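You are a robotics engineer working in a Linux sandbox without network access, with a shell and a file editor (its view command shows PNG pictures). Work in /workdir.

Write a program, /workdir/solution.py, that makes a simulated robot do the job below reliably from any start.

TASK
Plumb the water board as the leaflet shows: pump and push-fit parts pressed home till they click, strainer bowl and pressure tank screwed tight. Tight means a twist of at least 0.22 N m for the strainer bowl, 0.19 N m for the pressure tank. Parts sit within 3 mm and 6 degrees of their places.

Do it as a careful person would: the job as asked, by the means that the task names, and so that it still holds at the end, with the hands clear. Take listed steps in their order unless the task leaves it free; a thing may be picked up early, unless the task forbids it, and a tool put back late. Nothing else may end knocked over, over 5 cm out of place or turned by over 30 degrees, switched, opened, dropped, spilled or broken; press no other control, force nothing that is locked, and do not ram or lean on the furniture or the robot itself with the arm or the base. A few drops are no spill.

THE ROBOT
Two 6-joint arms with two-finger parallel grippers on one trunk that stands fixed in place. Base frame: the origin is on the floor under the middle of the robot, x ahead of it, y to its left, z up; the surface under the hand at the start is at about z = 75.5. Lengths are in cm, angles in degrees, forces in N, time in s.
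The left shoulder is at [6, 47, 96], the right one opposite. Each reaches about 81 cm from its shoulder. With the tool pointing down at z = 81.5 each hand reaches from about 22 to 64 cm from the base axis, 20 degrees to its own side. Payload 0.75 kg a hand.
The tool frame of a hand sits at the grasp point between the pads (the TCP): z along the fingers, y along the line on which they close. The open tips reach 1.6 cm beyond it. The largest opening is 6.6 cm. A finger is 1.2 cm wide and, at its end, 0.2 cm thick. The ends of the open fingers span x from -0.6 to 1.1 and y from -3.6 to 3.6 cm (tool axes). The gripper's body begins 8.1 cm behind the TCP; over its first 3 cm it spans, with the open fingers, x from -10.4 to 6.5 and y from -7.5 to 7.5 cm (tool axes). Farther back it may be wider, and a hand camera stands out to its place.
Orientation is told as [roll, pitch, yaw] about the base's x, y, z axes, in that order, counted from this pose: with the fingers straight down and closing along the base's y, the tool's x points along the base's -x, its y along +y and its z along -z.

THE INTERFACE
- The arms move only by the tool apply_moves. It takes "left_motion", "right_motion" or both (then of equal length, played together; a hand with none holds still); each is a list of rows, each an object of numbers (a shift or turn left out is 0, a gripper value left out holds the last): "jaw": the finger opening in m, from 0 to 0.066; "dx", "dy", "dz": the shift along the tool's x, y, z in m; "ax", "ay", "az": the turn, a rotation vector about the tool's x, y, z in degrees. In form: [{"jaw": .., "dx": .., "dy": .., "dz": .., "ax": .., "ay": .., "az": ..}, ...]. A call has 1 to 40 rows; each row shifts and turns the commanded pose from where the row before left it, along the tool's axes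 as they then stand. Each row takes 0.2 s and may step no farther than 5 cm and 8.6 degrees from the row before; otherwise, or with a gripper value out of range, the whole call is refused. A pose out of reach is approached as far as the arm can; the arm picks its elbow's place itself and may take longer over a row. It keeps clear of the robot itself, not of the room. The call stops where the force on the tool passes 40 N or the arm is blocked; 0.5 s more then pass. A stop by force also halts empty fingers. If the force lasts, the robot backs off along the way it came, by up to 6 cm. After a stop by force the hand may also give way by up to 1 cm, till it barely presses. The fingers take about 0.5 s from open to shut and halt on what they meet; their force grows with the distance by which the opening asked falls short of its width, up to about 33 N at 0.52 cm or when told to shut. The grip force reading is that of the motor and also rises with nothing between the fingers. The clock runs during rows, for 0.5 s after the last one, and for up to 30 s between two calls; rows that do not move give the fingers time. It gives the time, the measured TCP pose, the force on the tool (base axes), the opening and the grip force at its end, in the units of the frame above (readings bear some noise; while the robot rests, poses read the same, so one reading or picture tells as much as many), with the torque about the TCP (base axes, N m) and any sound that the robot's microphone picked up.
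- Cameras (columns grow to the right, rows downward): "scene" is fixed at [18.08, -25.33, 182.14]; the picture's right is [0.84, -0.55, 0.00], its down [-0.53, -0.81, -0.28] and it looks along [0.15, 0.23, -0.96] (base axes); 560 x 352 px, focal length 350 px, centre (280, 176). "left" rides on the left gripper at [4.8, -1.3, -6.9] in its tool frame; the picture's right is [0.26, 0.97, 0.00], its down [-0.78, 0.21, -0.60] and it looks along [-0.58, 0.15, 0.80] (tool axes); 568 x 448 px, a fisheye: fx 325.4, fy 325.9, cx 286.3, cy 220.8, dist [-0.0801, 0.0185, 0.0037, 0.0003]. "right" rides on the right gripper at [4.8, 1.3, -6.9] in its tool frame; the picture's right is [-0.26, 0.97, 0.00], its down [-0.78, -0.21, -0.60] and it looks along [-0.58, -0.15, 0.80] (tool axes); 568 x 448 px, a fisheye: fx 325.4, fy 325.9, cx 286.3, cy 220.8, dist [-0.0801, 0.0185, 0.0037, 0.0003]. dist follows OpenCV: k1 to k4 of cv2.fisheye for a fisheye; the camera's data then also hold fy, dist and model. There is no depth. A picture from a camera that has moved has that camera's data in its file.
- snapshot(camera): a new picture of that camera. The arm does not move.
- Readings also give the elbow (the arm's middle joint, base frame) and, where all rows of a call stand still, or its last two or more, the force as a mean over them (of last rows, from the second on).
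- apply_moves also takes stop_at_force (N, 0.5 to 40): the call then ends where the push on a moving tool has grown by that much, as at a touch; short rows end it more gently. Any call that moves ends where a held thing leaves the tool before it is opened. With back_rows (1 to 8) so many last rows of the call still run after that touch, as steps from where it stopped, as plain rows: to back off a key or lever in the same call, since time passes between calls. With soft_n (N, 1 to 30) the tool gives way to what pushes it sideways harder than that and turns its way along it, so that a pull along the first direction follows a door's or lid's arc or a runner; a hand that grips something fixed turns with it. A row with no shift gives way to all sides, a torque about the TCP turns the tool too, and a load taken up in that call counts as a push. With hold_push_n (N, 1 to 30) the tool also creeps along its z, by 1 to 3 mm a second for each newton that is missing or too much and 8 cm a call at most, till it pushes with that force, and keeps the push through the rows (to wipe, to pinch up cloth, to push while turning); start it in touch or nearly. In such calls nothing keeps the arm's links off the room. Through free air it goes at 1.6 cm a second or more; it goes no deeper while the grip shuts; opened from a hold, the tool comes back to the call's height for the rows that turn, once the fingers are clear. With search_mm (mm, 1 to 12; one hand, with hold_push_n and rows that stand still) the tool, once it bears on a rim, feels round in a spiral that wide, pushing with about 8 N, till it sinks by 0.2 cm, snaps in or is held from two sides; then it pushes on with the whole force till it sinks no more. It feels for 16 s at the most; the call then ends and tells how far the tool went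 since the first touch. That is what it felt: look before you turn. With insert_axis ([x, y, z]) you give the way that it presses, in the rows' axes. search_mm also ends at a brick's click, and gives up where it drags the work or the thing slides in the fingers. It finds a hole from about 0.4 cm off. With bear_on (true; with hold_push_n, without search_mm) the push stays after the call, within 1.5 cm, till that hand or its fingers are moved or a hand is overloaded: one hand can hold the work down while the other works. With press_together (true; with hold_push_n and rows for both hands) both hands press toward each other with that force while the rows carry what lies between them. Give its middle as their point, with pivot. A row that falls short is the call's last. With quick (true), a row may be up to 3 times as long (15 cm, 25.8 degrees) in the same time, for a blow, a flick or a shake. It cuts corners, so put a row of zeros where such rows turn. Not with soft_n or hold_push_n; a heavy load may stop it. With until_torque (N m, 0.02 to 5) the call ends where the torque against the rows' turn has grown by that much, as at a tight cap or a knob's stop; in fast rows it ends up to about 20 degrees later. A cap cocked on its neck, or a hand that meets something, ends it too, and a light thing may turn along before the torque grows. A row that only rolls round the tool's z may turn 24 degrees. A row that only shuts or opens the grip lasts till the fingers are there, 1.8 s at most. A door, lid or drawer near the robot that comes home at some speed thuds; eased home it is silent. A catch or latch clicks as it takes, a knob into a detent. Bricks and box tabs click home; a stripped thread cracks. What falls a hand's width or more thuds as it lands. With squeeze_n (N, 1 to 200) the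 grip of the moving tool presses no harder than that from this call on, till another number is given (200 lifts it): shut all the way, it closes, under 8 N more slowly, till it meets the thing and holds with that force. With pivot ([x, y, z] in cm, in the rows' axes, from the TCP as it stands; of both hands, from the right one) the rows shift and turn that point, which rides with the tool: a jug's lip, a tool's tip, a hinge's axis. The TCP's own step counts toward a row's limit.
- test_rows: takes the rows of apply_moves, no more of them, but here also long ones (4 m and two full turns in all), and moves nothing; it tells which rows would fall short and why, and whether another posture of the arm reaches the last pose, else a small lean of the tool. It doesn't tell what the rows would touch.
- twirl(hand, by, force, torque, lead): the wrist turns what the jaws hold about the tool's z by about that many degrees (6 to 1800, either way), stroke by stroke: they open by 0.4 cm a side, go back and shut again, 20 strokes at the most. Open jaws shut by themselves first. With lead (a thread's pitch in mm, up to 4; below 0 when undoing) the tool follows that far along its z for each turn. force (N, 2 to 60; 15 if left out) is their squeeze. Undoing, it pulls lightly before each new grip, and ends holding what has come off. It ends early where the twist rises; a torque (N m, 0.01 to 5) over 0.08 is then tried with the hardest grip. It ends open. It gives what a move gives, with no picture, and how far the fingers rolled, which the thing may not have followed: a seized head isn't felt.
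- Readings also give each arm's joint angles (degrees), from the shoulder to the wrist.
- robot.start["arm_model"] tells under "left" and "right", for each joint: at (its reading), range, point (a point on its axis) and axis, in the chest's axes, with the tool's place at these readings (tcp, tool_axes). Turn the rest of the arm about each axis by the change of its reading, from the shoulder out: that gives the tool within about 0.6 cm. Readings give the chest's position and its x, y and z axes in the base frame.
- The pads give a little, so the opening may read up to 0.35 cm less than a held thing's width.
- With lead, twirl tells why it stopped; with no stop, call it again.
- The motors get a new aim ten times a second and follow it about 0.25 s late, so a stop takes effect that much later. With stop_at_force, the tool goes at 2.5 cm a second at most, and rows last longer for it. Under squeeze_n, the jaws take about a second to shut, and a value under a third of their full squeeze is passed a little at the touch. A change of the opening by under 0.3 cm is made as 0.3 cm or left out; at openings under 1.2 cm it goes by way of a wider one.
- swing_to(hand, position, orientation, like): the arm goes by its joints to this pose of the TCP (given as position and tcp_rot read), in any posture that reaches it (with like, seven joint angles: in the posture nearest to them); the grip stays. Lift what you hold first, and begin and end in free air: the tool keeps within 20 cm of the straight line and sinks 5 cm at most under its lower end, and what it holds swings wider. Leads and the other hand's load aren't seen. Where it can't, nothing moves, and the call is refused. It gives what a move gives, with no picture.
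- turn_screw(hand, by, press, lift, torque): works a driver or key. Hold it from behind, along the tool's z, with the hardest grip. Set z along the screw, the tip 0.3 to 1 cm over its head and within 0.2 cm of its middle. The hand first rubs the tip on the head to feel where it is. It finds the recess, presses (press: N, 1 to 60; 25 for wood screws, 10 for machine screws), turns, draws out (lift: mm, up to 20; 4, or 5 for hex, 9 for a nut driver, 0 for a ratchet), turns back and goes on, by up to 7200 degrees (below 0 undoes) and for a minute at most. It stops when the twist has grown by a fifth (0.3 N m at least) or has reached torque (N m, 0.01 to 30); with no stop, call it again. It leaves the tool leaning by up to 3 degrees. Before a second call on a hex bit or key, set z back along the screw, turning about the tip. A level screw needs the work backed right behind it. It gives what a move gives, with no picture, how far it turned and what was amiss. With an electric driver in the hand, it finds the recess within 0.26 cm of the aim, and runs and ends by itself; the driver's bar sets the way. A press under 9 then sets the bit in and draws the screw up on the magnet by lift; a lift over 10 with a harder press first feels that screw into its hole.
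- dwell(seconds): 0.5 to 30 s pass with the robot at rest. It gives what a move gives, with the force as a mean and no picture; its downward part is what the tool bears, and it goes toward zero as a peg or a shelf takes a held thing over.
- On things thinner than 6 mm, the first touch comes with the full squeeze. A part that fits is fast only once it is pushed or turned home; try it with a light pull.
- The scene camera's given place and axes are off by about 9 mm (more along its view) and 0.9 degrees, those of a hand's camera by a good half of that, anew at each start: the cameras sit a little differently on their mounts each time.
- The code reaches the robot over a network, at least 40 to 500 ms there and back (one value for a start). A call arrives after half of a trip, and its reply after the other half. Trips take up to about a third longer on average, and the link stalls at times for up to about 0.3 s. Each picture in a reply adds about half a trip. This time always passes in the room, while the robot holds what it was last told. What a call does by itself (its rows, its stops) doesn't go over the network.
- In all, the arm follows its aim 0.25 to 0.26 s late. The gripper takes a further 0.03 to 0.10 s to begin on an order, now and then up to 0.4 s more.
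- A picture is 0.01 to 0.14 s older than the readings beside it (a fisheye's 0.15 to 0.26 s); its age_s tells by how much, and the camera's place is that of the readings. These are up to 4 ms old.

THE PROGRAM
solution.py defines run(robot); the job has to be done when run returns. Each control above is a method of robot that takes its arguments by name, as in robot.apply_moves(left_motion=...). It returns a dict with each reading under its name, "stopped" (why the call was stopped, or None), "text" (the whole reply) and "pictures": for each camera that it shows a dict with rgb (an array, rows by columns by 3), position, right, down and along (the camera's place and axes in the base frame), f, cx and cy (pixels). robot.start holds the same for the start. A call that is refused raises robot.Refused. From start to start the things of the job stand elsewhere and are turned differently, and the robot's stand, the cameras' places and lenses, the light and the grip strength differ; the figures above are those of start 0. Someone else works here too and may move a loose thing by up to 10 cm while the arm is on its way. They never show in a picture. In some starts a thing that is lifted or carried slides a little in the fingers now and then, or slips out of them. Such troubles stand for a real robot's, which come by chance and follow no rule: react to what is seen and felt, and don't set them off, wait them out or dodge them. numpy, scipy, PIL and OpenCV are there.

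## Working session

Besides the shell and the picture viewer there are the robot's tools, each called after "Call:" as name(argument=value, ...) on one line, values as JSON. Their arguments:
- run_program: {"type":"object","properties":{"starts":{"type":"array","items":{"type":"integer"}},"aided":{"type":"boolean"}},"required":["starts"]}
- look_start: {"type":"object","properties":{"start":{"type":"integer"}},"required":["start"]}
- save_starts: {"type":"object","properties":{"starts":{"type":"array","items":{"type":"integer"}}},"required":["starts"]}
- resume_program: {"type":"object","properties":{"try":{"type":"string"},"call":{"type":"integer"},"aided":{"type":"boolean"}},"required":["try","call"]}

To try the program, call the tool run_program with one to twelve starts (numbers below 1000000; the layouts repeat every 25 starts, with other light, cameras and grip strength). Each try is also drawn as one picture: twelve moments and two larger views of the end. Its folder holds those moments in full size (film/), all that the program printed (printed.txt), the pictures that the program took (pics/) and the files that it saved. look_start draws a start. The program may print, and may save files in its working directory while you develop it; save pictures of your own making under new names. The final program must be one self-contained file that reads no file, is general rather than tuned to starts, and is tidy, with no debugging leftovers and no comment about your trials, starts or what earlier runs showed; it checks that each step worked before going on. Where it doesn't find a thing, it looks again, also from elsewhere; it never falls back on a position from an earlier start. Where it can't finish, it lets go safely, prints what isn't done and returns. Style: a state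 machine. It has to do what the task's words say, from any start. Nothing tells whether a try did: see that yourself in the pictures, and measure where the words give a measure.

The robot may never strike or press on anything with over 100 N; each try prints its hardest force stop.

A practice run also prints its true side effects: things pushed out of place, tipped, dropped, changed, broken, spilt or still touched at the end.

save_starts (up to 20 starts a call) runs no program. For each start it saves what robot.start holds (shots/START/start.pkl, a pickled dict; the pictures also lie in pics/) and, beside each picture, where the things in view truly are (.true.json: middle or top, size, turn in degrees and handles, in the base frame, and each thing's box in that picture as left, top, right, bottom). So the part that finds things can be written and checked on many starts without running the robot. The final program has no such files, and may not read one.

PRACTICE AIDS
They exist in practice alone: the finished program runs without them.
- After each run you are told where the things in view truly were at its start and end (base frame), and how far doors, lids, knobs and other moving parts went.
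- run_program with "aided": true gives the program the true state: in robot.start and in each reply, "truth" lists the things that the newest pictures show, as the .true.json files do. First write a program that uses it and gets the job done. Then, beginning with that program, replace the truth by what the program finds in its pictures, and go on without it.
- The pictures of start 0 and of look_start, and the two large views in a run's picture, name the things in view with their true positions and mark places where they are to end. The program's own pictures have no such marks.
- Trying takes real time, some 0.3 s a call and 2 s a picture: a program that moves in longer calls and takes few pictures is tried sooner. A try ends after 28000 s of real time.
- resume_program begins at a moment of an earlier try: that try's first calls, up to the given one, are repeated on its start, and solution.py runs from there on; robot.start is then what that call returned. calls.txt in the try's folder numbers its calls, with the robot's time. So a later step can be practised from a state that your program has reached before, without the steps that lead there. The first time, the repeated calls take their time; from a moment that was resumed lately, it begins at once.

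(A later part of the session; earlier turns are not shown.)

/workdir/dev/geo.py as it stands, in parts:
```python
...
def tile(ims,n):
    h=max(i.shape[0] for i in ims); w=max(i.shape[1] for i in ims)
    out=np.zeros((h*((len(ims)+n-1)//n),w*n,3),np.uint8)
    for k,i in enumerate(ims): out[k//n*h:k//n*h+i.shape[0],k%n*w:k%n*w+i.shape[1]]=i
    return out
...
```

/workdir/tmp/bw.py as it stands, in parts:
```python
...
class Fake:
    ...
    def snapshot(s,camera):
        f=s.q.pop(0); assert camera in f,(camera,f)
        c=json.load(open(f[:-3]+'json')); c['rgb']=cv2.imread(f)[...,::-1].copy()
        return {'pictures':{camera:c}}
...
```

Call:
run_program(starts=[200,201,202,203,204,205,206,207,208,209,210,211])

```text
start 200: the program ran to its end; ended at 1248 s after 726 calls; force stops 0; side effects: none; picture: runs/043_start200/film.png
truly, at the start (base frame, cm): sealing ring middle [38.0, 33.0, 77.2], turned -90.0 degrees; strainer screen middle [46.2, 22.2, 76.0], turned -139.0 degrees; water pump middle [32.1, -33.2, 77.2], turned -70.0 degrees; strainer bowl middle [31.0, 36.5, 78.6], turned -90.0 degrees; long link pipe middle [49.1, -37.1, 77.0], turned -83.0 degrees; short link pipe middle [57.7, -31.5, 77.0], turned -83.0 degrees; pressure tank middle [64.8, -24.3, 76.8], turned -35.0 degrees; pressure gauge middle [39.3, 47.3, 76.4], turned -74.0 degrees; blanking stop middle [53.1, 48.1, 74.9], turned 56.0 degrees; riser pipe middle [46.0, 27.3, 77.5], turned -90.0 degrees; riser pipe middle [46.0, 37.7, 77.5], turned -90.0 degrees; riser pipe middle [46.0, 32.5, 77.5], turned -90.0 degrees; blue-handled stop valve middle [53.3, 32.5, 79.0], turned -90.0 degrees; red-handled stop valve middle [53.3, 27.3, 79.0], turned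 -90.0 degrees; green-handled stop valve middle [53.3, 37.7, 79.0], turned -90.0 degrees; parts board middle [42.5, 32.5, 75.9], turned -90.0 degrees
truly, at the end (base frame, cm): sealing ring middle [36.0, 16.0, 78.0], turned -142.0 degrees; strainer screen middle [36.0, 16.0, 80.2], turned -97.0 degrees; water pump middle [38.5, -3.3, 78.7], turned -90.0 degrees; strainer bowl middle [36.0, 16.0, 80.6], turned -175.0 degrees; long link pipe middle [34.0, 5.5, 80.5], turned 90.0 degrees; short link pipe middle [46.7, 1.0, 80.5], turned -90.0 degrees; pressure tank middle [50.5, -11.5, 85.3], turned -159.0 degrees; pressure gauge middle [50.5, -4.2, 80.3], turned 31.0 degrees; blanking stop middle [50.5, -17.8, 79.6], turned 48.0 degrees; riser pipe middle [50.5, 17.0, 81.0], turned -92.0 degrees; riser pipe middle [50.5, 11.8, 81.0], turned -113.0 degrees; riser pipe middle [50.5, 6.6, 81.0], turned -23.0 degrees; blue-handled stop valve middle [49.8, 17.0, 85.2], turned -88.0 degrees; red-handled stop valve middle [49.8, 11.8, 85.2], turned -90.0 degrees; green-handled stop valve middle [49.8, 6.6, 85.2], turned -92.0 degrees; parts board middle [42.5, 32.5, 75.9], turned -90.0 degrees
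The water board is plumbed.

start 201: the program ran to its end; ended at 1421 s after 764 calls; force stops 0; side effects: none; picture: runs/043_start201/film.png
truly, at the start (base frame, cm): sealing ring middle [45.2, 32.1, 77.2], turned -92.0 degrees; strainer screen middle [61.6, 47.6, 76.0], turned -117.0 degrees; water pump middle [40.6, -39.6, 77.2], turned -79.0 degrees; strainer bowl middle [38.3, 35.8, 78.6], turned -92.0 degrees; long link pipe middle [59.6, -35.8, 77.0], turned -78.0 degrees; short link pipe middle [60.8, -22.6, 76.6], turned 81.0 degrees; pressure tank middle [36.9, -25.3, 76.8], turned 93.0 degrees; pressure gauge middle [76.3, 28.2, 76.4], turned -20.0 degrees; blanking stop middle [71.5, 40.7, 74.9], turned 19.0 degrees; riser pipe middle [53.0, 26.2, 77.5], turned -92.0 degrees; riser pipe middle [53.4, 36.6, 77.5], turned -92.0 degrees; riser pipe middle [53.2, 31.4, 77.5], turned -92.0 degrees; blue-handled stop valve middle [60.5, 31.2, 79.0], turned -92.0 degrees; red-handled stop valve middle [60.4, 26.0, 79.0], turned -92.0 degrees; green-handled stop valve middle [60.7, 36.4, 79.0], turned -92.0 degrees; parts board middle [49.7, 31.5, 75.9], turned -92.0 degrees
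truly, at the end (base frame, cm): sealing ring middle [46.0, 16.0, 78.0], turned -149.0 degrees; strainer screen middle [46.0, 16.1, 80.2], turned -156.0 degrees; water pump middle [48.5, -3.3, 78.7], turned -90.0 degrees; strainer bowl middle [46.0, 16.0, 80.6], turned -161.0 degrees; long link pipe middle [44.0, 5.5, 80.5], turned -90.0 degrees; short link pipe middle [56.8, 1.0, 80.5], turned 90.0 degrees; pressure tank middle [60.5, -11.5, 85.3], turned -110.0 degrees; pressure gauge middle [60.5, -4.2, 80.3], turned -23.0 degrees; blanking stop middle [60.5, -17.8, 79.6], turned 144.0 degrees; riser pipe middle [60.5, 17.0, 81.0], turned -97.0 degrees; riser pipe middle [60.5, 11.8, 81.0], turned -46.0 degrees; riser pipe middle [60.5, 6.6, 81.0], turned -38.0 degrees; blue-handled stop valve middle [59.8, 17.0, 85.2], turned -90.0 degrees; red-handled stop valve middle [59.8, 11.8, 85.2], turned -89.0 degrees; green-handled stop valve middle [59.8, 6.6, 85.2], turned -89.0 degrees; parts board middle [49.7, 31.5, 75.9], turned -92.0 degrees
The water board is plumbed.

start 202: the program ran to its end; ended at 1500 s after 904 calls; force stops 0; side effects: none; picture: runs/043_start202/film.png
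truly, at the start (base frame, cm): sealing ring middle [49.8, 26.8, 77.2], turned -88.0 degrees; strainer screen middle [35.5, 21.0, 76.0], turned -95.0 degrees; water pump middle [40.6, -38.9, 77.2], turned 177.0 degrees; strainer bowl middle [42.7, 30.1, 78.6], turned -88.0 degrees; long link pipe middle [56.9, -35.2, 77.0], turned -88.0 degrees; short link pipe middle [70.7, -12.4, 75.0], turned 162.0 degrees; pressure tank middle [67.0, -38.9, 81.9], turned -88.0 degrees; pressure gauge middle [51.1, 40.4, 76.4], turned -55.0 degrees; blanking stop middle [35.8, 7.3, 74.9], turned -165.0 degrees; riser pipe middle [58.0, 21.4, 77.5], turned -88.0 degrees; riser pipe middle [57.6, 31.8, 77.5], turned -88.0 degrees; riser pipe middle [57.8, 26.6, 77.5], turned -88.0 degrees; blue-handled stop valve middle [65.1, 26.8, 79.0], turned -88.0 degrees; red-handled stop valve middle [65.3, 21.6, 79.0], turned -88.0 degrees; green-handled stop valve middle [65.0, 32.0, 79.0], turned -88.0 degrees; parts board middle [54.3, 26.5, 75.9], turned -88.0 degrees
truly, at the end (base frame, cm): sealing ring middle [46.0, 11.0, 78.0], turned -162.0 degrees; strainer screen middle [46.0, 11.0, 80.2], turned -140.0 degrees; water pump middle [48.5, -8.3, 78.7], turned -90.0 degrees; strainer bowl middle [46.0, 11.0, 80.6], turned -149.0 degrees; long link pipe middle [44.0, 0.5, 80.5], turned -90.0 degrees; short link pipe middle [56.7, -4.0, 80.5], turned 90.0 degrees; pressure tank middle [60.5, -16.5, 85.3], turned -33.0 degrees; pressure gauge middle [60.5, -9.2, 80.3], turned 73.0 degrees; blanking stop middle [60.5, -22.8, 79.6], turned 135.0 degrees; riser pipe middle [60.5, 12.0, 81.0], turned -57.0 degrees; riser pipe middle [60.5, 6.8, 81.0], turned -47.0 degrees; riser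 pipe middle [60.5, 1.6, 81.0], turned -47.0 degrees; blue-handled stop valve middle [59.8, 12.0, 85.2], turned -89.0 degrees; red-handled stop valve middle [59.8, 6.8, 85.2], turned -88.0 degrees; green-handled stop valve middle [59.8, 1.6, 85.2], turned -90.0 degrees; parts board middle [54.3, 26.5, 75.9], turned -88.0 degrees
Setback at the screen: no grip on the screen is in reach
Setback at the gauge: the gauge is not in its place
The water board is plumbed.

start 203: the program ran to its end; ended at 1317 s after 733 calls; force stops 0; side effects: none; picture: runs/043_start203/film.png
truly, at the start (base frame, cm): sealing ring middle [43.0, 18.0, 77.2], turned -90.0 degrees; strainer screen middle [66.3, 6.9, 76.0], turned 105.0 degrees; water pump middle [35.4, -49.7, 77.2], turned -98.0 degrees; strainer bowl middle [36.0, 21.5, 78.6], turned -90.0 degrees; long link pipe middle [32.2, -33.4, 75.0], turned -97.0 degrees; short link pipe middle [57.7, -43.0, 77.0], turned -90.0 degrees; pressure tank middle [62.5, -36.8, 77.3], turned -49.0 degrees; pressure gauge middle [31.1, -4.1, 76.4], turned -75.0 degrees; blanking stop middle [50.0, 28.6, 74.9], turned 7.0 degrees; riser pipe middle [51.0, 22.7, 77.5], turned -90.0 degrees; riser pipe middle [51.0, 17.5, 77.5], turned -90.0 degrees; blue-handled stop valve middle [58.3, 17.5, 79.0], turned -90.0 degrees; red-handled stop valve middle [58.3, 12.3, 79.0], turned -90.0 degrees; green-handled stop valve middle [58.3, 22.7, 79.0], turned -90.0 degrees; parts board middle [47.5, 17.5, 75.9], turned -90.0 degrees
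truly, at the end (base frame, cm): sealing ring middle [41.0, 1.0, 78.0], turned 149.0 degrees; strainer screen middle [41.0, 1.0, 80.2], turned 142.0 degrees; water pump middle [43.5, -18.3, 78.7], turned -90.0 degrees; strainer bowl middle [41.0, 1.0, 80.6], turned -138.0 degrees; long link pipe middle [39.0, -9.5, 80.5], turned -90.0 degrees; short link pipe middle [51.8, -14.0, 80.5], turned -90.0 degrees; pressure tank middle [55.5, -26.5, 85.3], turned -143.0 degrees; pressure gauge middle [55.5, -19.2, 80.3], turned 170.0 degrees; blanking stop middle [55.5, -32.8, 79.6], turned 55.0 degrees; riser pipe middle [55.5, 2.0, 81.0], turned -138.0 degrees; riser pipe middle [55.5, -3.2, 81.0], turned -171.0 degrees; riser pipe middle [55.5, -8.4, 81.0], turned -159.0 degrees; blue-handled stop valve middle [54.8, 2.0, 85.2], turned -88.0 degrees; red-handled stop valve middle [54.8, -3.2, 85.2], turned -92.0 degrees; green-handled stop valve middle [54.8, -8.4, 85.2], turned -93.0 degrees; parts board middle [54.5, -47.5, 75.1], turned -90.0 degrees
The water board is plumbed.

start 204: the program ran to its end; ended at 1360 s after 726 calls; force stops 0; side effects: none; picture: runs/043_start204/film.png
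truly, at the start (base frame, cm): sealing ring middle [42.4, 32.2, 77.2], turned -89.0 degrees; strainer screen middle [64.5, 4.2, 76.0], turned -15.0 degrees; water pump middle [37.1, -30.5, 77.2], turned -87.0 degrees; strainer bowl middle [35.3, 35.6, 78.6], turned -89.0 degrees; long link pipe middle [66.3, -15.8, 75.0], turned -113.0 degrees; short link pipe middle [70.7, -28.7, 75.0], turned 1.0 degrees; pressure tank middle [58.5, -36.5, 81.9], turned -90.0 degrees; pressure gauge middle [46.0, 46.4, 76.4], turned 160.0 degrees; blanking stop middle [64.0, 17.5, 74.9], turned 59.0 degrees; riser pipe middle [50.5, 26.7, 77.5], turned -89.0 degrees; riser pipe middle [50.3, 37.1, 77.5], turned -89.0 degrees; riser pipe middle [50.4, 31.9, 77.5], turned -89.0 degrees; blue-handled stop valve middle [57.7, 32.0, 79.0], turned -89.0 degrees; red-handled stop valve middle [57.8, 26.8, 79.0], turned -89.0 degrees; green-handled stop valve middle [57.7, 37.2, 79.0], turned -89.0 degrees; parts board middle [46.9, 31.8, 75.9], turned -89.0 degrees
truly, at the end (base frame, cm): sealing ring middle [41.0, 16.1, 78.0], turned -127.0 degrees; strainer screen middle [40.9, 16.0, 80.2], turned 57.0 degrees; water pump middle [43.5, -3.3, 78.7], turned -90.0 degrees; strainer bowl middle [41.0, 16.0, 80.6], turned -179.0 degrees; long link pipe middle [39.0, 5.5, 80.5], turned -90.0 degrees; short link pipe middle [51.8, 1.0, 80.5], turned 90.0 degrees; pressure tank middle [55.5, -11.5, 85.3], turned -75.0 degrees; pressure gauge middle [55.5, -4.2, 80.3], turned -144.0 degrees; blanking stop middle [55.5, -17.8, 79.6], turned 3.0 degrees; riser pipe middle [55.5, 17.0, 81.0], turned -92.0 degrees; riser pipe middle [55.5, 11.8, 81.0], turned -32.0 degrees; riser pipe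 middle [55.5, 6.6, 81.0], turned -40.0 degrees; blue-handled stop valve middle [54.8, 17.0, 85.2], turned -90.0 degrees; red-handled stop valve middle [54.8, 11.8, 85.2], turned -89.0 degrees; green-handled stop valve middle [54.8, 6.6, 85.2], turned -89.0 degrees; parts board middle [46.9, 31.8, 75.9], turned -89.0 degrees
The water board is plumbed.

start 205: the program ran to its end; ended at 1614 s after 933 calls; force stops 0; side effects: none; picture: runs/043_start205/film.png
truly, at the start (base frame, cm): sealing ring middle [43.4, 18.9, 77.2], turned -93.0 degrees; strainer screen middle [64.5, 12.2, 76.0], turned -63.0 degrees; water pump middle [35.1, -50.3, 77.2], turned -85.0 degrees; strainer bowl middle [36.6, 22.8, 78.6], turned -93.0 degrees; long link pipe middle [32.1, -27.3, 75.0], turned 83.0 degrees; short link pipe middle [67.4, -47.5, 76.6], turned 174.0 degrees; pressure tank middle [70.2, -31.8, 76.8], turned -5.0 degrees; pressure gauge middle [67.8, 34.7, 76.4], turned -159.0 degrees; blanking stop middle [33.8, 4.2, 74.9], turned 124.0 degrees; riser pipe middle [51.1, 12.8, 77.5], turned -93.0 degrees; riser pipe middle [51.7, 23.2, 77.5], turned -93.0 degrees; riser pipe middle [51.4, 18.0, 77.5], turned -93.0 degrees; blue-handled stop valve middle [58.7, 17.6, 79.0], turned -93.0 degrees; red-handled stop valve middle [58.4, 12.4, 79.0], turned -93.0 degrees; green-handled stop valve middle [59.0, 22.8, 79.0], turned -93.0 degrees; parts board middle [47.9, 18.2, 75.9], turned -93.0 degrees
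truly, at the end (base frame, cm): sealing ring middle [41.0, 1.1, 78.0], turned 134.0 degrees; strainer screen middle [41.0, 1.1, 80.2], turned -94.0 degrees; water pump middle [43.5, -18.3, 78.7], turned -90.0 degrees; strainer bowl middle [41.0, 1.0, 80.6], turned -139.0 degrees; long link pipe middle [39.0, -9.5, 80.5], turned 90.0 degrees; short link pipe middle [51.7, -14.0, 80.5], turned -90.0 degrees; pressure tank middle [55.5, -26.5, 85.3], turned 101.0 degrees; pressure gauge middle [55.5, -19.2, 80.3], turned 60.0 degrees; blanking stop middle [55.5, -32.8, 79.6], turned -85.0 degrees; riser pipe middle [55.5, 2.0, 81.0], turned -146.0 degrees; riser pipe middle [55.5, -3.2, 81.0], turned 176.0 degrees; riser pipe middle [55.5, -8.4, 81.0], turned -157.0 degrees; blue-handled stop valve middle [54.8, 2.0, 85.2], turned -88.0 degrees; red-handled stop valve middle [54.8, -3.2, 85.2], turned -90.0 degrees; green-handled stop valve middle [54.8, -8.4, 85.2], turned -93.0 degrees; parts board middle [54.1, -45.9, 75.1], turned -93.0 degrees
Setback at the pump: the pump is not in its place
Setback at the stop: the fingers met something at the stop
Setback at the gauge: the gauge is not in its place
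The water board is plumbed.

start 206: the program ran to its end; ended at 1179 s after 679 calls; force stops 0; side effects: none; picture: runs/043_start206/film.png
truly, at the start (base frame, cm): sealing ring middle [43.5, 43.8, 77.2], turned -93.0 degrees; strainer screen middle [27.5, 59.1, 76.0], turned -27.0 degrees; water pump middle [33.4, -21.1, 77.2], turned 96.0 degrees; strainer bowl middle [36.7, 47.6, 78.6], turned -93.0 degrees; long link pipe middle [49.5, -23.7, 77.0], turned -99.0 degrees; short link pipe middle [57.3, -13.3, 76.6], turned -114.0 degrees; pressure tank middle [58.8, -29.3, 81.9], turned -99.0 degrees; pressure gauge middle [59.5, 25.1, 76.4], turned 101.0 degrees; blanking stop middle [28.9, 23.4, 74.9], turned -123.0 degrees; riser pipe middle [51.2, 37.7, 77.5], turned -93.0 degrees; riser pipe middle [51.7, 48.1, 77.5], turned -93.0 degrees; riser pipe middle [51.5, 42.9, 77.5], turned -93.0 degrees; blue-handled stop valve middle [58.8, 42.6, 79.0], turned -93.0 degrees; red-handled stop valve middle [58.6, 37.4, 79.0], turned -93.0 degrees; green-handled stop valve middle [59.1, 47.8, 79.0], turned -93.0 degrees; parts board middle [48.0, 43.1, 75.9], turned -93.0 degrees
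truly, at the end (base frame, cm): sealing ring middle [36.0, 26.0, 78.0], turned -112.0 degrees; strainer screen middle [35.9, 26.0, 80.2], turned -86.0 degrees; water pump middle [38.5, 6.7, 78.7], turned -90.0 degrees; strainer bowl middle [36.0, 26.0, 80.6], turned 180.0 degrees; long link pipe middle [34.0, 15.5, 80.5], turned -90.0 degrees; short link pipe middle [46.7, 11.0, 80.5], turned -90.0 degrees; pressure tank middle [50.5, -1.5, 85.3], turned 18.0 degrees; pressure gauge middle [50.5, 5.8, 80.3], turned 62.0 degrees; blanking stop middle [50.5, -7.8, 79.6], turned -39.0 degrees; riser pipe middle [50.5, 27.0, 81.0], turned -107.0 degrees; riser pipe middle [50.5, 21.8, 81.0], turned -130.0 degrees; riser pipe middle [50.5, 16.6, 81.0], turned -130.0 degrees; blue-handled stop valve middle [49.8, 27.0, 85.2], turned -89.0 degrees; red-handled stop valve middle [49.8, 21.8, 85.2], turned -92.0 degrees; green-handled stop valve middle [49.8, 16.6, 85.2], turned -89.0 degrees; parts board middle [47.7, 43.1, 75.9], turned -93.0 degrees
The water board is plumbed.

start 207: the program ran to its end; ended at 1292 s after 782 calls; force stops 0; side effects: none; picture: runs/043_start207/film.png
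truly, at the start (base frame, cm): sealing ring middle [48.5, 46.2, 77.2], turned -93.0 degrees; strainer screen middle [56.4, 32.8, 76.0], turned 60.0 degrees; water pump middle [40.3, -27.4, 77.2], turned -88.0 degrees; strainer bowl middle [41.7, 50.0, 78.6], turned -93.0 degrees; long link pipe middle [55.3, -23.4, 77.0], turned -92.0 degrees; short link pipe middle [69.1, -13.0, 76.6], turned -100.0 degrees; pressure tank middle [74.9, -20.8, 76.8], turned 147.0 degrees; pressure gauge middle [76.1, 34.3, 76.4], turned -94.0 degrees; blanking stop middle [33.3, 46.3, 74.9], turned -67.0 degrees; riser pipe middle [56.2, 40.1, 77.5], turned -93.0 degrees; riser pipe middle [56.7, 50.5, 77.5], turned -93.0 degrees; riser pipe middle [56.5, 45.3, 77.5], turned -93.0 degrees; blue-handled stop valve middle [63.8, 44.9, 79.0], turned -93.0 degrees; red-handled stop valve middle [63.5, 39.7, 79.0], turned -93.0 degrees; green-handled stop valve middle [64.1, 50.1, 79.0], turned -93.0 degrees; parts board middle [53.0, 45.4, 75.9], turned -93.0 degrees
truly, at the end (base frame, cm): sealing ring middle [46.0, 26.0, 78.0], turned -110.0 degrees; strainer screen middle [45.9, 26.0, 80.2], turned 125.0 degrees; water pump middle [48.5, 6.7, 78.7], turned -90.0 degrees; strainer bowl middle [46.0, 26.0, 80.6], turned -178.0 degrees; long link pipe middle [44.0, 15.5, 80.5], turned -90.0 degrees; short link pipe middle [56.7, 11.0, 80.5], turned 90.0 degrees; pressure tank middle [60.5, -1.5, 85.3], turned 141.0 degrees; pressure gauge middle [60.5, 5.8, 80.3], turned -149.0 degrees; blanking stop middle [60.5, -7.8, 79.6], turned -67.0 degrees; riser pipe middle [60.5, 27.0, 81.0], turned -103.0 degrees; riser pipe middle [60.5, 21.8, 81.0], turned -126.0 degrees; riser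 pipe middle [60.5, 16.6, 81.0], turned 159.0 degrees; blue-handled stop valve middle [59.8, 27.0, 85.2], turned -88.0 degrees; red-handled stop valve middle [59.8, 21.8, 85.2], turned -89.0 degrees; green-handled stop valve middle [59.8, 16.6, 85.2], turned -90.0 degrees; parts board middle [53.0, 45.4, 75.9], turned -93.0 degrees
The water board is plumbed.

start 208: the program ran to its end; ended at 1327 s after 786 calls; force stops 1, the hardest at 40 N; side effects: none; picture: runs/043_start208/film.png
truly, at the start (base frame, cm): sealing ring middle [39.6, 32.6, 77.2], turned -90.0 degrees; strainer screen middle [65.4, 12.4, 76.0], turned -143.0 degrees; water pump middle [35.0, -34.7, 77.2], turned 85.0 degrees; strainer bowl middle [32.6, 36.1, 78.6], turned -90.0 degrees; long link pipe middle [48.4, -31.6, 77.0], turned -84.0 degrees; short link pipe middle [57.1, -26.2, 77.0], turned -84.0 degrees; pressure tank middle [71.6, -28.8, 76.8], turned 38.0 degrees; pressure gauge middle [66.7, 25.7, 76.4], turned 122.0 degrees; blanking stop middle [50.9, 47.2, 74.9], turned 67.0 degrees; riser pipe middle [47.6, 26.9, 77.5], turned -90.0 degrees; riser pipe middle [47.6, 37.3, 77.5], turned -90.0 degrees; riser pipe middle [47.6, 32.1, 77.5], turned -90.0 degrees; blue-handled stop valve middle [54.9, 32.1, 79.0], turned -90.0 degrees; red-handled stop valve middle [54.9, 26.9, 79.0], turned -90.0 degrees; green-handled stop valve middle [54.9, 37.3, 79.0], turned -90.0 degrees; parts board middle [44.1, 32.1, 75.9], turned -90.0 degrees
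truly, at the end (base frame, cm): sealing ring middle [41.0, 15.9, 78.0], turned -138.0 degrees; strainer screen middle [41.0, 16.0, 80.2], turned -83.0 degrees; water pump middle [43.5, -3.3, 78.7], turned -90.0 degrees; strainer bowl middle [41.0, 16.0, 80.6], turned -171.0 degrees; long link pipe middle [39.0, 5.5, 80.5], turned 90.0 degrees; short link pipe middle [51.8, 1.0, 80.5], turned -90.0 degrees; pressure tank middle [55.5, -11.5, 85.3], turned 125.0 degrees; pressure gauge middle [55.5, -4.2, 80.3], turned 131.0 degrees; blanking stop middle [55.5, -17.8, 79.6], turned 17.0 degrees; riser pipe middle [55.5, 17.0, 81.0], turned -98.0 degrees; riser pipe middle [55.5, 11.8, 81.0], turned 153.0 degrees; riser pipe middle [55.5, 6.6, 81.0], turned 153.0 degrees; blue-handled stop valve middle [54.8, 17.0, 85.2], turned -89.0 degrees; red-handled stop valve middle [54.8, 11.8, 85.2], turned -89.0 degrees; green-handled stop valve middle [54.8, 6.6, 85.2], turned -92.0 degrees; parts board middle [44.0, 32.1, 75.9], turned -90.0 degrees
Setback at the pump: the right arm stopped in row 2 (right hand): the force on the tool passed its limit at 40 N (the readings are from after the stop); the commanded pose is now the measured one
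The water board is plumbed.

start 209: the program ran to its end; ended at 1620 s after 847 calls; force stops 0; side effects: none; picture: runs/043_start209/film.png
truly, at the start (base frame, cm): sealing ring middle [43.0, 33.0, 77.2], turned -90.0 degrees; strainer screen middle [30.8, 14.9, 76.0], turned 67.0 degrees; water pump middle [34.3, -36.2, 77.2], turned -79.0 degrees; strainer bowl middle [36.0, 36.5, 78.6], turned -90.0 degrees; long link pipe middle [65.8, -18.8, 75.0], turned -117.0 degrees; short link pipe middle [53.4, -22.3, 76.6], turned -103.0 degrees; pressure tank middle [74.7, -30.7, 76.8], turned -146.0 degrees; pressure gauge middle [44.7, 21.4, 76.4], turned -17.0 degrees; blanking stop middle [45.6, 44.4, 74.9], turned -124.0 degrees; riser pipe middle [51.0, 27.3, 77.5], turned -90.0 degrees; riser pipe middle [51.0, 37.7, 77.5], turned -90.0 degrees; riser pipe middle [51.0, 32.5, 77.5], turned -90.0 degrees; blue-handled stop valve middle [58.3, 32.5, 79.0], turned -90.0 degrees; red-handled stop valve middle [58.3, 27.3, 79.0], turned -90.0 degrees; green-handled stop valve middle [58.3, 37.7, 79.0], turned -90.0 degrees; parts board middle [47.5, 32.5, 75.9], turned -90.0 degrees
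truly, at the end (base frame, cm): sealing ring middle [41.0, 16.0, 78.0], turned -149.0 degrees; strainer screen middle [41.1, 16.0, 80.2], turned 65.0 degrees; water pump middle [43.5, -3.3, 78.7], turned -90.0 degrees; strainer bowl middle [41.0, 16.0, 80.6], turned -163.0 degrees; long link pipe middle [39.0, 5.5, 80.5], turned -90.0 degrees; short link pipe middle [51.7, 1.0, 80.5], turned -90.0 degrees; pressure tank middle [55.5, -11.5, 85.3], turned 34.0 degrees; pressure gauge middle [55.5, -4.2, 80.3], turned 8.0 degrees; blanking stop middle [55.5, -17.8, 79.6], turned -169.0 degrees; riser pipe middle [55.5, 17.0, 81.0], turned -108.0 degrees; riser pipe middle [55.5, 11.8, 81.0], turned -114.0 degrees; riser pipe middle [55.5, 6.6, 81.0], turned -47.0 degrees; blue-handled stop valve middle [54.8, 17.0, 85.2], turned -90.0 degrees; red-handled stop valve middle [54.8, 11.8, 85.2], turned -90.0 degrees; green-handled stop valve middle [54.8, 6.6, 85.2], turned -89.0 degrees; parts board middle [47.5, 32.5, 75.9], turned -90.0 degrees
Setback at the gauge: the gauge is not in its place
Setback at the gauge: the gauge is not in its place
The water board is plumbed.

start 210: the program ran to its end; ended at 1163 s after 696 calls; force stops 0; side effects: water screen on the floor; water bung on the floor; picture: runs/043_start210/film.png
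truly, at the start (base frame, cm): sealing ring middle [43.5, 41.2, 77.2], turned -92.0 degrees; strainer screen middle [76.9, 31.7, 76.0], turned 59.0 degrees; water pump middle [34.8, -31.5, 77.2], turned -77.0 degrees; strainer bowl middle [36.6, 44.9, 78.6], turned -92.0 degrees; long link pipe middle [37.7, -12.8, 76.6], turned 130.0 degrees; short link pipe middle [65.5, -32.2, 76.8], turned -38.0 degrees; pressure tank middle [64.0, -14.5, 77.2], turned -43.0 degrees; pressure gauge middle [65.8, 26.8, 76.4], turned -23.0 degrees; blanking stop middle [31.7, 27.8, 74.9], turned -18.0 degrees; riser pipe middle [51.3, 35.3, 77.5], turned -92.0 degrees; riser pipe middle [51.6, 45.7, 77.5], turned -92.0 degrees; riser pipe middle [51.5, 40.5, 77.5], turned -92.0 degrees; blue-handled stop valve middle [58.8, 40.3, 79.0], turned -92.0 degrees; red-handled stop valve middle [58.7, 35.1, 79.0], turned -92.0 degrees; green-handled stop valve middle [59.0, 45.5, 79.0], turned -92.0 degrees; parts board middle [48.0, 40.6, 75.9], turned -92.0 degrees
truly, at the end (base frame, cm): sealing ring middle [41.0, 21.0, 78.0], turned -111.0 degrees; water pump middle [43.5, 1.7, 78.7], turned -90.0 degrees; strainer bowl middle [36.6, 44.9, 78.6], turned -92.0 degrees; long link pipe middle [30.9, 25.1, 75.0], turned -109.0 degrees; short link pipe middle [32.1, 23.9, 75.9], turned 31.0 degrees; pressure tank middle [64.1, -14.5, 77.2], turned -44.0 degrees; pressure gauge middle [65.8, 26.8, 76.4], turned -23.0 degrees; riser pipe middle [51.3, 35.3, 77.5], turned -92.0 degrees; riser pipe middle [51.6, 45.7, 77.5], turned -92.0 degrees; blue-handled stop valve middle [58.8, 40.3, 79.0], turned -92.0 degrees; red-handled stop valve middle [58.7, 35.1, 79.0], turned -92.0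 degrees; green-handled stop valve middle [59.0, 45.5, 79.0], turned -92.0 degrees; parts board middle [48.0, 40.6, 75.9], turned -92.0 degrees; parts board middle [55.5, -27.1, 75.1], turned -85.0 degrees
Setback at the screen: the screen does not lie in its seat
Setback at the screen: no grip on the screen is in reach
Setback at the screen: the screen is not in its place
Setback at the screen: no grip on the screen is in reach
Setback at the screen: the screen has not been seen
Setback at the screen: the screen is not in its place
Setback at the screen: the screen has not been seen
Setback at the screen: no clear route for the left arm
Setback at the screen: the screen does not lie in its seat
Setback at the screen: the screen is not in its place
Setback at the screen: the screen does not lie in its seat
Setback at the screen: no grip on the screen is in reach
Not done: screen, bowl, short link, long link, tank, stop, gauge, green riser, red riser, blue riser, green valve, red valve, blue valve (no grip on the screen is in reach).

start 211: the program ran to its end; ended at 1673 s after 869 calls; force stops 0; side effects: none; picture: runs/043_start211/film.png
truly, at the start (base frame, cm): sealing ring middle [48.0, 33.0, 77.2], turned -90.0 degrees; strainer screen middle [36.2, 21.0, 76.0], turned -144.0 degrees; water pump middle [40.4, -31.1, 77.2], turned 93.0 degrees; strainer bowl middle [41.0, 36.5, 78.6], turned -90.0 degrees; long link pipe middle [66.9, -17.1, 76.6], turned -115.0 degrees; short link pipe middle [72.8, -32.8, 75.0], turned -2.0 degrees; pressure tank middle [63.5, -36.5, 81.9], turned -90.0 degrees; pressure gauge middle [36.6, 13.5, 76.4], turned 156.0 degrees; blanking stop middle [70.6, 46.9, 74.9], turned 140.0 degrees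; riser pipe middle [56.0, 27.3, 77.5], turned -90.0 degrees; riser pipe middle [56.0, 37.7, 77.5], turned -90.0 degrees; riser pipe middle [56.0, 32.5, 77.5], turned -90.0 degrees; blue-handled stop valve middle [63.3, 32.5, 79.0], turned -90.0 degrees; red-handled stop valve middle [63.3, 27.3, 79.0], turned -90.0 degrees; green-handled stop valve middle [63.3, 37.7, 79.0], turned -90.0 degrees; parts board middle [52.5, 32.5, 75.9], turned -90.0 degrees
truly, at the end (base frame, cm): sealing ring middle [46.0, 16.0, 78.0], turned -110.0 degrees; strainer screen middle [46.0, 16.0, 80.2], turned -100.0 degrees; water pump middle [48.5, -3.3, 78.7], turned -90.0 degrees; strainer bowl middle [46.0, 16.0, 80.6], turned -160.0 degrees; long link pipe middle [44.0, 5.5, 80.5], turned -90.0 degrees; short link pipe middle [56.8, 1.0, 80.5], turned -89.0 degrees; pressure tank middle [60.5, -11.5, 85.3], turned 20.0 degrees; pressure gauge middle [60.5, -4.2, 80.3], turned 123.0 degrees; blanking stop middle [60.5, -17.8, 79.6], turned -127.0 degrees; riser pipe middle [60.5, 17.0, 81.0], turned -111.0 degrees; riser pipe middle [60.5, 11.8, 81.0], turned -47.0 degrees; riser pipe middle [60.5, 6.6, 81.0], turned -35.0 degrees; blue-handled stop valve middle [59.8, 17.0, 85.2], turned -89.0 degrees; red-handled stop valve middle [59.8, 11.8, 85.2], turned -87.0 degrees; green-handled stop valve middle [59.8, 6.6, 85.2], turned -89.0 degrees; parts board middle [52.5, 32.5, 75.9], turned -90.0 degrees
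Setback at the short link: the fingers met something at the short link
Setback at the short link: the right arm stopped in row 18 (right hand): the held thing left the tool; the commanded pose is now the measured one
Setback at the long link: the right arm stopped in row 2 (right hand): the held thing left the tool; the commanded pose is now the measured one
Setback at the stop: the stop is not in its place
The water board is plumbed.
```

View /workdir/runs/043_start210/film.png

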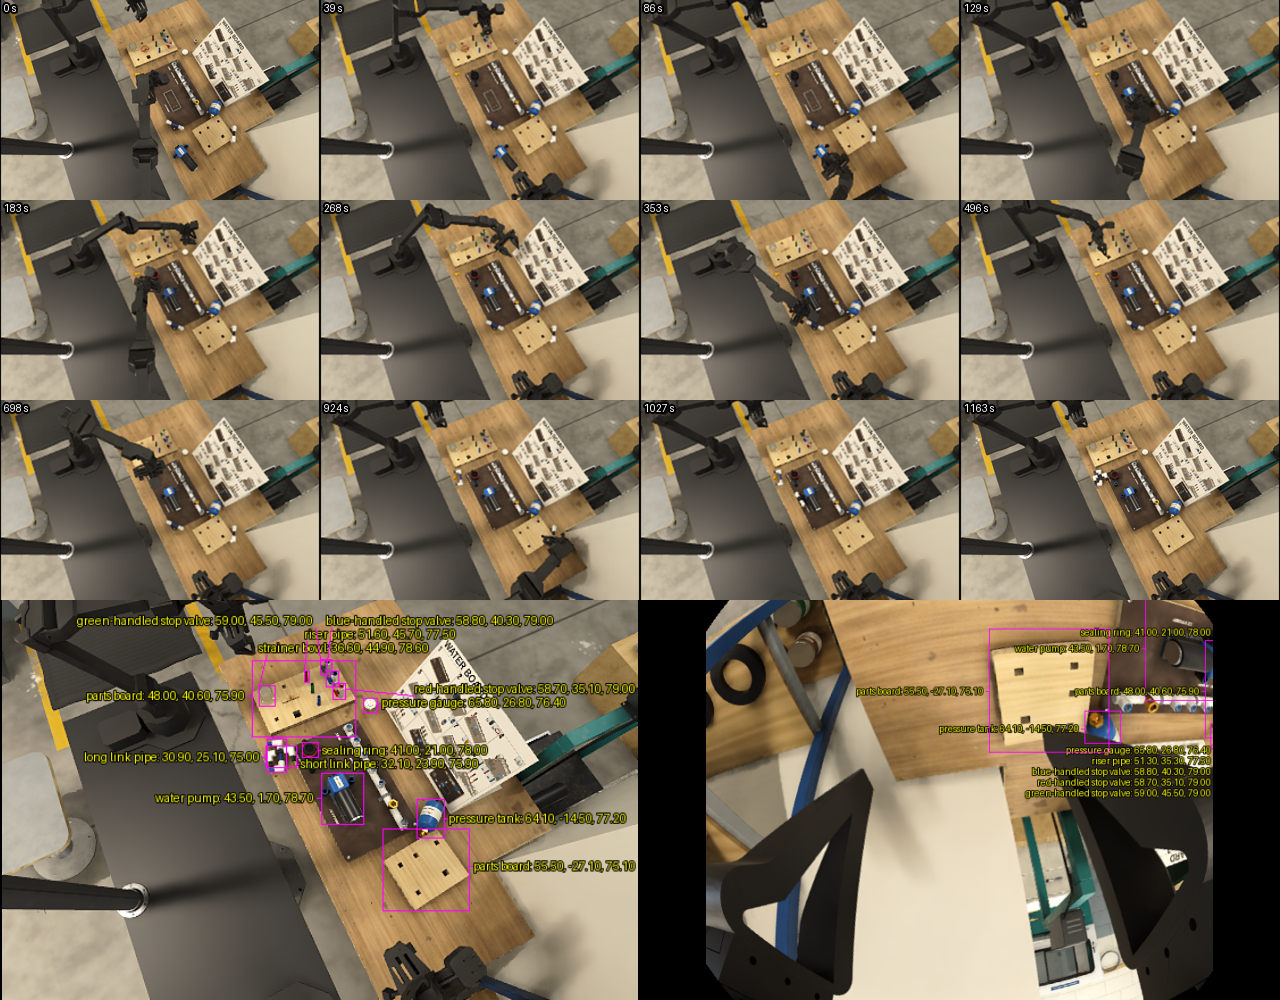

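```bash
cd /workdir; ls runs/043_start210 | head; ls runs/043_start210/pics | wc -l; head -c 1500 runs/043_start210/calls.txt; ls runs/043_start210/pics | grep png | tr '\n' ' ' | head -c 3000
```

```text
calls.txt
film
film.png
pics
printed.txt
solution.py
574
1 0.1 s snapshot
2 0.9 s swing_to
3 3.1 s apply_moves
4 3.1 s snapshot
5 4.9 s apply_moves
6 5.0 s snapshot
7 8.0 s apply_moves
8 8.1 s snapshot
9 10.1 s apply_moves
10 10.1 s snapshot
11 12.7 s apply_moves
12 12.8 s snapshot
13 14.8 s apply_moves
14 14.9 s snapshot
15 16.3 s apply_moves
16 16.3 s snapshot
17 18.3 s apply_moves
18 18.4 s snapshot
19 20.0 s apply_moves
20 20.0 s snapshot
21 22.8 s apply_moves
22 22.8 s snapshot
23 23.7 s swing_to
24 26.0 s apply_moves
25 26.1 s snapshot
26 27.9 s apply_moves
27 27.9 s snapshot
28 30.9 s apply_moves
29 31.0 s snapshot
30 32.8 s apply_moves
31 32.9 s snapshot
32 35.5 s apply_moves
33 35.5 s snapshot
34 37.6 s apply_moves
35 37.6 s snapshot
36 39.0 s apply_moves
37 39.1 s snapshot
38 41.1 s apply_moves
39 41.1 s snapshot
40 43.1 s apply_moves
41 43.2 s snapshot
42 45.8 s apply_moves
43 73.3 s apply_moves
44 73.3 s snapshot
45 75.4 s apply_moves
46 75.5 s snapshot
47 76.5 s apply_moves
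48 77.7 s apply_moves
49 78.9 s apply_moves
50 80.1 s apply_moves
51 80.8 s apply_moves
52 82.0 s apply_moves
53 85.8 s apply_moves
54 85.8 s snapshot
55 90.6 s apply_moves
56 95.7 s apply_moves
57 95.7 s snapshot
58 95.8 s snapshot
59 97.8 s apply_moves
60 97.9 s snapshot
61 102.7 s apply_moves
62 102.8 s snapshot
63 102.9 s snapshot
64 105.1 s apply_moves
65 106.1 s apply_moves
66 107.0 s apply_moves
67 107.8 s apply_moves
68 109.2 s apply_moves
69 110.1 s apply_moves
70 111.1 s apply_moves
71 112.0 s apply_moves
72 113.0 s apply_moves
73 114.0 s 000_left.png 000_right.png 000_scene.png 001_right.png 004_right.png 006_right.png 009_right.png 011_right.png 013_right.png 016_right.png 018_right.png 020_right.png 023_right.png 025_left.png 029_left.png 031_left.png 033_left.png 036_left.png 038_left.png 040_left.png 043_left.png 045_left.png 047_left.png 052_right.png 054_right.png 064_right.png 068_right.png 069_left.png 071_left.png 074_right.png 075_left.png 090_right.png 091_left.png 106_left.png 108_left.png 116_left.png 120_left.png 121_right.png 123_left.png 124_right.png 127_left.png 128_right.png 134_left.png 135_right.png 138_left.png 140_left.png 152_left.png 158_left.png 159_right.png 163_left.png 164_right.png 176_left.png 177_right.png 184_left.png 186_left.png 188_left.png 191_left.png 193_left.png 196_left.png 199_left.png 201_left.png 203_left.png 205_left.png 206_right.png 209_right.png 211_right.png 213_right.png 215_right.png 217_right.png 219_right.png 222_right.png 224_right.png 226_right.png 228_left.png 230_left.png 232_left.png 235_left.png 237_left.png 239_left.png 241_left.png 243_left.png 245_left.png 247_left.png 251_left.png 254_right.png 256_right.png 258_right.png 260_right.png 263_right.png 264_right.png 266_right.png 269_right.png 271_right.png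 273_right.png 275_right.png 277_right.png 279_right.png 282_right.png 284_right.png 286_left.png 288_left.png 290_left.png 292_left.png 294_left.png 297_left.png 299_left.png 301_left.png 303_left.png 306_left.png 310_left.png 312_left.png 314_left.png 316_left.png 318_left.png 319_right.png 321_right.png 323_right.png 326_right.png 328_right.png 330_right.png 332_right.png 334_right.png 336_right.png 338_right.png 340_left.png 343_left.png 345_left.png 348_left.png 350_left.png 352_left.png 354_left.png 356_left.png 358_left.png 360_left.png 364_left.png 366_left.png 368_left.png 370_left.png 372_left.png 374_right.png 379_right.png 381_right.png 383_right.png 385_right.png 387_right.png 388_right.png 390_right.png 392_right.png 394_right.png 396_right.png 398_right.png 400_right.png 402_right.png 405_right.png 407_right.png 409_left.png 411_left.png 413_left.png 415_left.png 417_left.png 419_left.png 421_left.png 424_left.png 426_left.png 428_left.png 432_right.png 434_right.png 436_right.png 438_right.png 441_right.png 442_right.png 445_right.png 447_right.png 449_right.png 451_right.png 453_right.png 455_right.png 457_right.png 459_right.png 461_right.png 463_left.png 465_left.png 468_left.png 470_left.png 472_left.png 474_left.png 476_left.png 478_left.png 480_left.png 482_left.png 486_left.png 488_left.png 497_left.png 500_left.png 505_left.png 506_right.png 508_left.png 509_right.png 525_left.png 526_right.png 532_left.png 534_left.png 536_left.png 539_left.png 541_left.png 542_right.png 544_right.png 546_right.png 548_right.png 550_right.png 552_right.png 554_right.png 556_right.png 558_right.png 560_right.png 562_left.png 564_left.png 566_left.png 568_left.png 570_left.png 572_left.png 575_left.png 577_left.p
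```

```bash
cd /workdir && cat tmp/g.py; python3 tmp/g.py 043 "210:138 210:140 210:152 210:158 210:159 210:163 210:164 210:176 210:177" 0.75 3
```

```text
import sys,cv2,numpy as np
sys.path.insert(0,'dev'); from geo import tile
# g.py RUN "s:n s:n" scale cols
ims=[]; sc=float(sys.argv[3]) if len(sys.argv)>3 else .55
for t in sys.argv[2].split():
    s,n=t.split(':'); im=cv2.imread(f'runs/{sys.argv[1]}_start{s}/fits/{int(n):03d}.jpg')
    for x in np.hsplit(im,im.shape[1]//852):
        x=cv2.resize(x,None,fx=sc,fy=sc,interpolation=cv2.INTER_AREA); cv2.putText(x,'S'+s,(5,35),0,.6,(0,0,255),2); ims.append(x)
cv2.imwrite('tmp/a.png',tile(ims,int(sys.argv[4]) if len(sys.argv)>4 else 3))[ WARN:0@0.598] global loadsave.cpp:275 findDecoder imread_('runs/043_start210/fits/138.jpg'): can't open/read file: check file path/integrity
Traceback (most recent call last):
  File "/workdir/tmp/g.py", line 7, in <module>
    for x in np.hsplit(im,im.shape[1]//852):
                          ^^^^^^^^
AttributeError: 'NoneType' object has no attribute 'shape'
```

```bash
cd /workdir && cat > tmp/pp.py <<'E'
import sys,cv2,glob,numpy as np
sys.path.insert(0,'dev'); from geo import tile
# pp.py RUN START "n n n" scale cols
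ims=[]; sc=float(sys.argv[4]) if len(sys.argv)>4 else .75
for n in sys.argv[3].split():
    f=glob.glob(f'runs/{sys.argv[1]}_start{sys.argv[2]}/pics/{int(n):03d}_*.png')[0]; x=cv2.imread(f)
    x=cv2.resize(x,None,fx=sc,fy=sc,interpolation=cv2.INTER_AREA); cv2.putText(x,f.split('/')[-1][:-4],(5,20),0,.6,(0,0,255),2); ims.append(x)
cv2.imwrite('tmp/a.png',tile(ims,int(sys.argv[5]) if len(sys.argv)>5 else 3))
E
python3 tmp/pp.py 043 210 "138 140 152 158 159 163 164 176 177" 0.85 3; cat runs/043_start210/pics/140_left.json | head -c 900; sed -n 120,165p runs/043_start210/calls.txt | tr '\n' ';'
```

```text
{"position": [66.77, 37.47, 81.11], "right": [0.3201, 0.9213, -0.2207], "down": [0.1187, 0.1921, 0.9741], "along": [0.94, -0.338, -0.048], "f": 325.4, "cx": 286.3, "cy": 220.8, "fy": 325.9, "dist": [-0.0801, 0.0185, 0.0037, 0.0003], "model": "fisheye", "age_s": 0.239}120 177.3 s apply_moves;121 178.3 s apply_moves;122 179.5 s apply_moves;123 180.7 s apply_moves;124 181.7 s apply_moves;125 182.4 s apply_moves;126 183.2 s apply_moves;127 185.8 s apply_moves;128 187.3 s apply_moves;129 191.9 s apply_moves;130 191.9 s snapshot;131 196.9 s apply_moves;132 204.8 s apply_moves;133 208.8 s apply_moves;134 208.8 s snapshot;135 208.9 s snapshot;136 211.5 s apply_moves;137 212.3 s apply_moves;138 213.1 s apply_moves;139 213.2 s snapshot;140 213.2 s snapshot;141 215.9 s apply_moves;142 217.1 s apply_moves;143 218.0 s apply_moves;144 219.0 s apply_moves;145 220.0 s apply_moves;146 221.1 s apply_moves;147 222.3 s apply_moves;148 223.3 s apply_moves;149 224.5 s apply_moves;150 227.6 s apply_moves;151 227.6 s snapshot;152 227.7 s snapshot;153 229.2 s apply_moves;154 231.1 s apply_moves;155 234.7 s apply_moves;156 238.7 s apply_moves;157 240.7 s apply_moves;158 240.8 s snapshot;159 243.0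 s apply_moves;160 243.1 s snapshot;161 246.9 s apply_moves;162 247.0 s snapshot;163 251.8 s apply_moves;164 251.9 s snapshot;165 254.4 s apply_moves;
```

View /workdir/tmp/a.png

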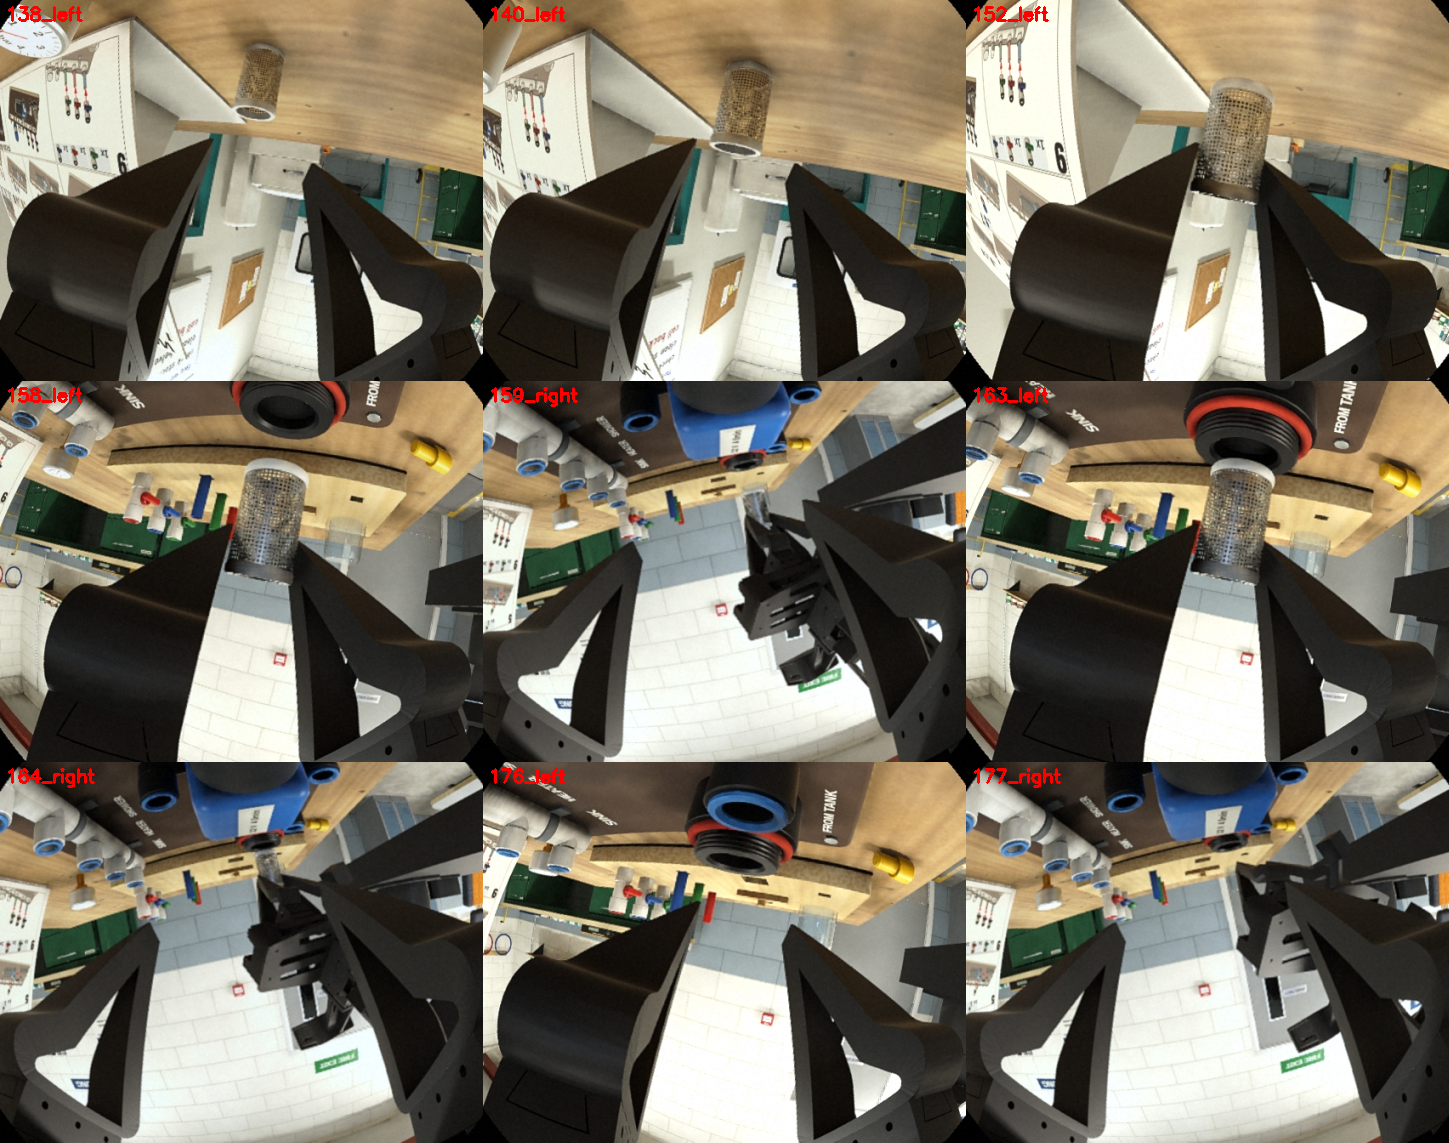

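```bash
cd /workdir && cp solution.py tmp/solution_043.py && cat > solution.py <<'E'
def run(robot):
    s=robot.start
    print({k:v for k,v in s.items() if k.startswith('left_') })
    for c in ('left','right'):
        r=robot.snapshot(camera=c)
        print([t for t in r.get('truth',[]) if 'screen' in str(t)])
E
```

```text
(no output)
```

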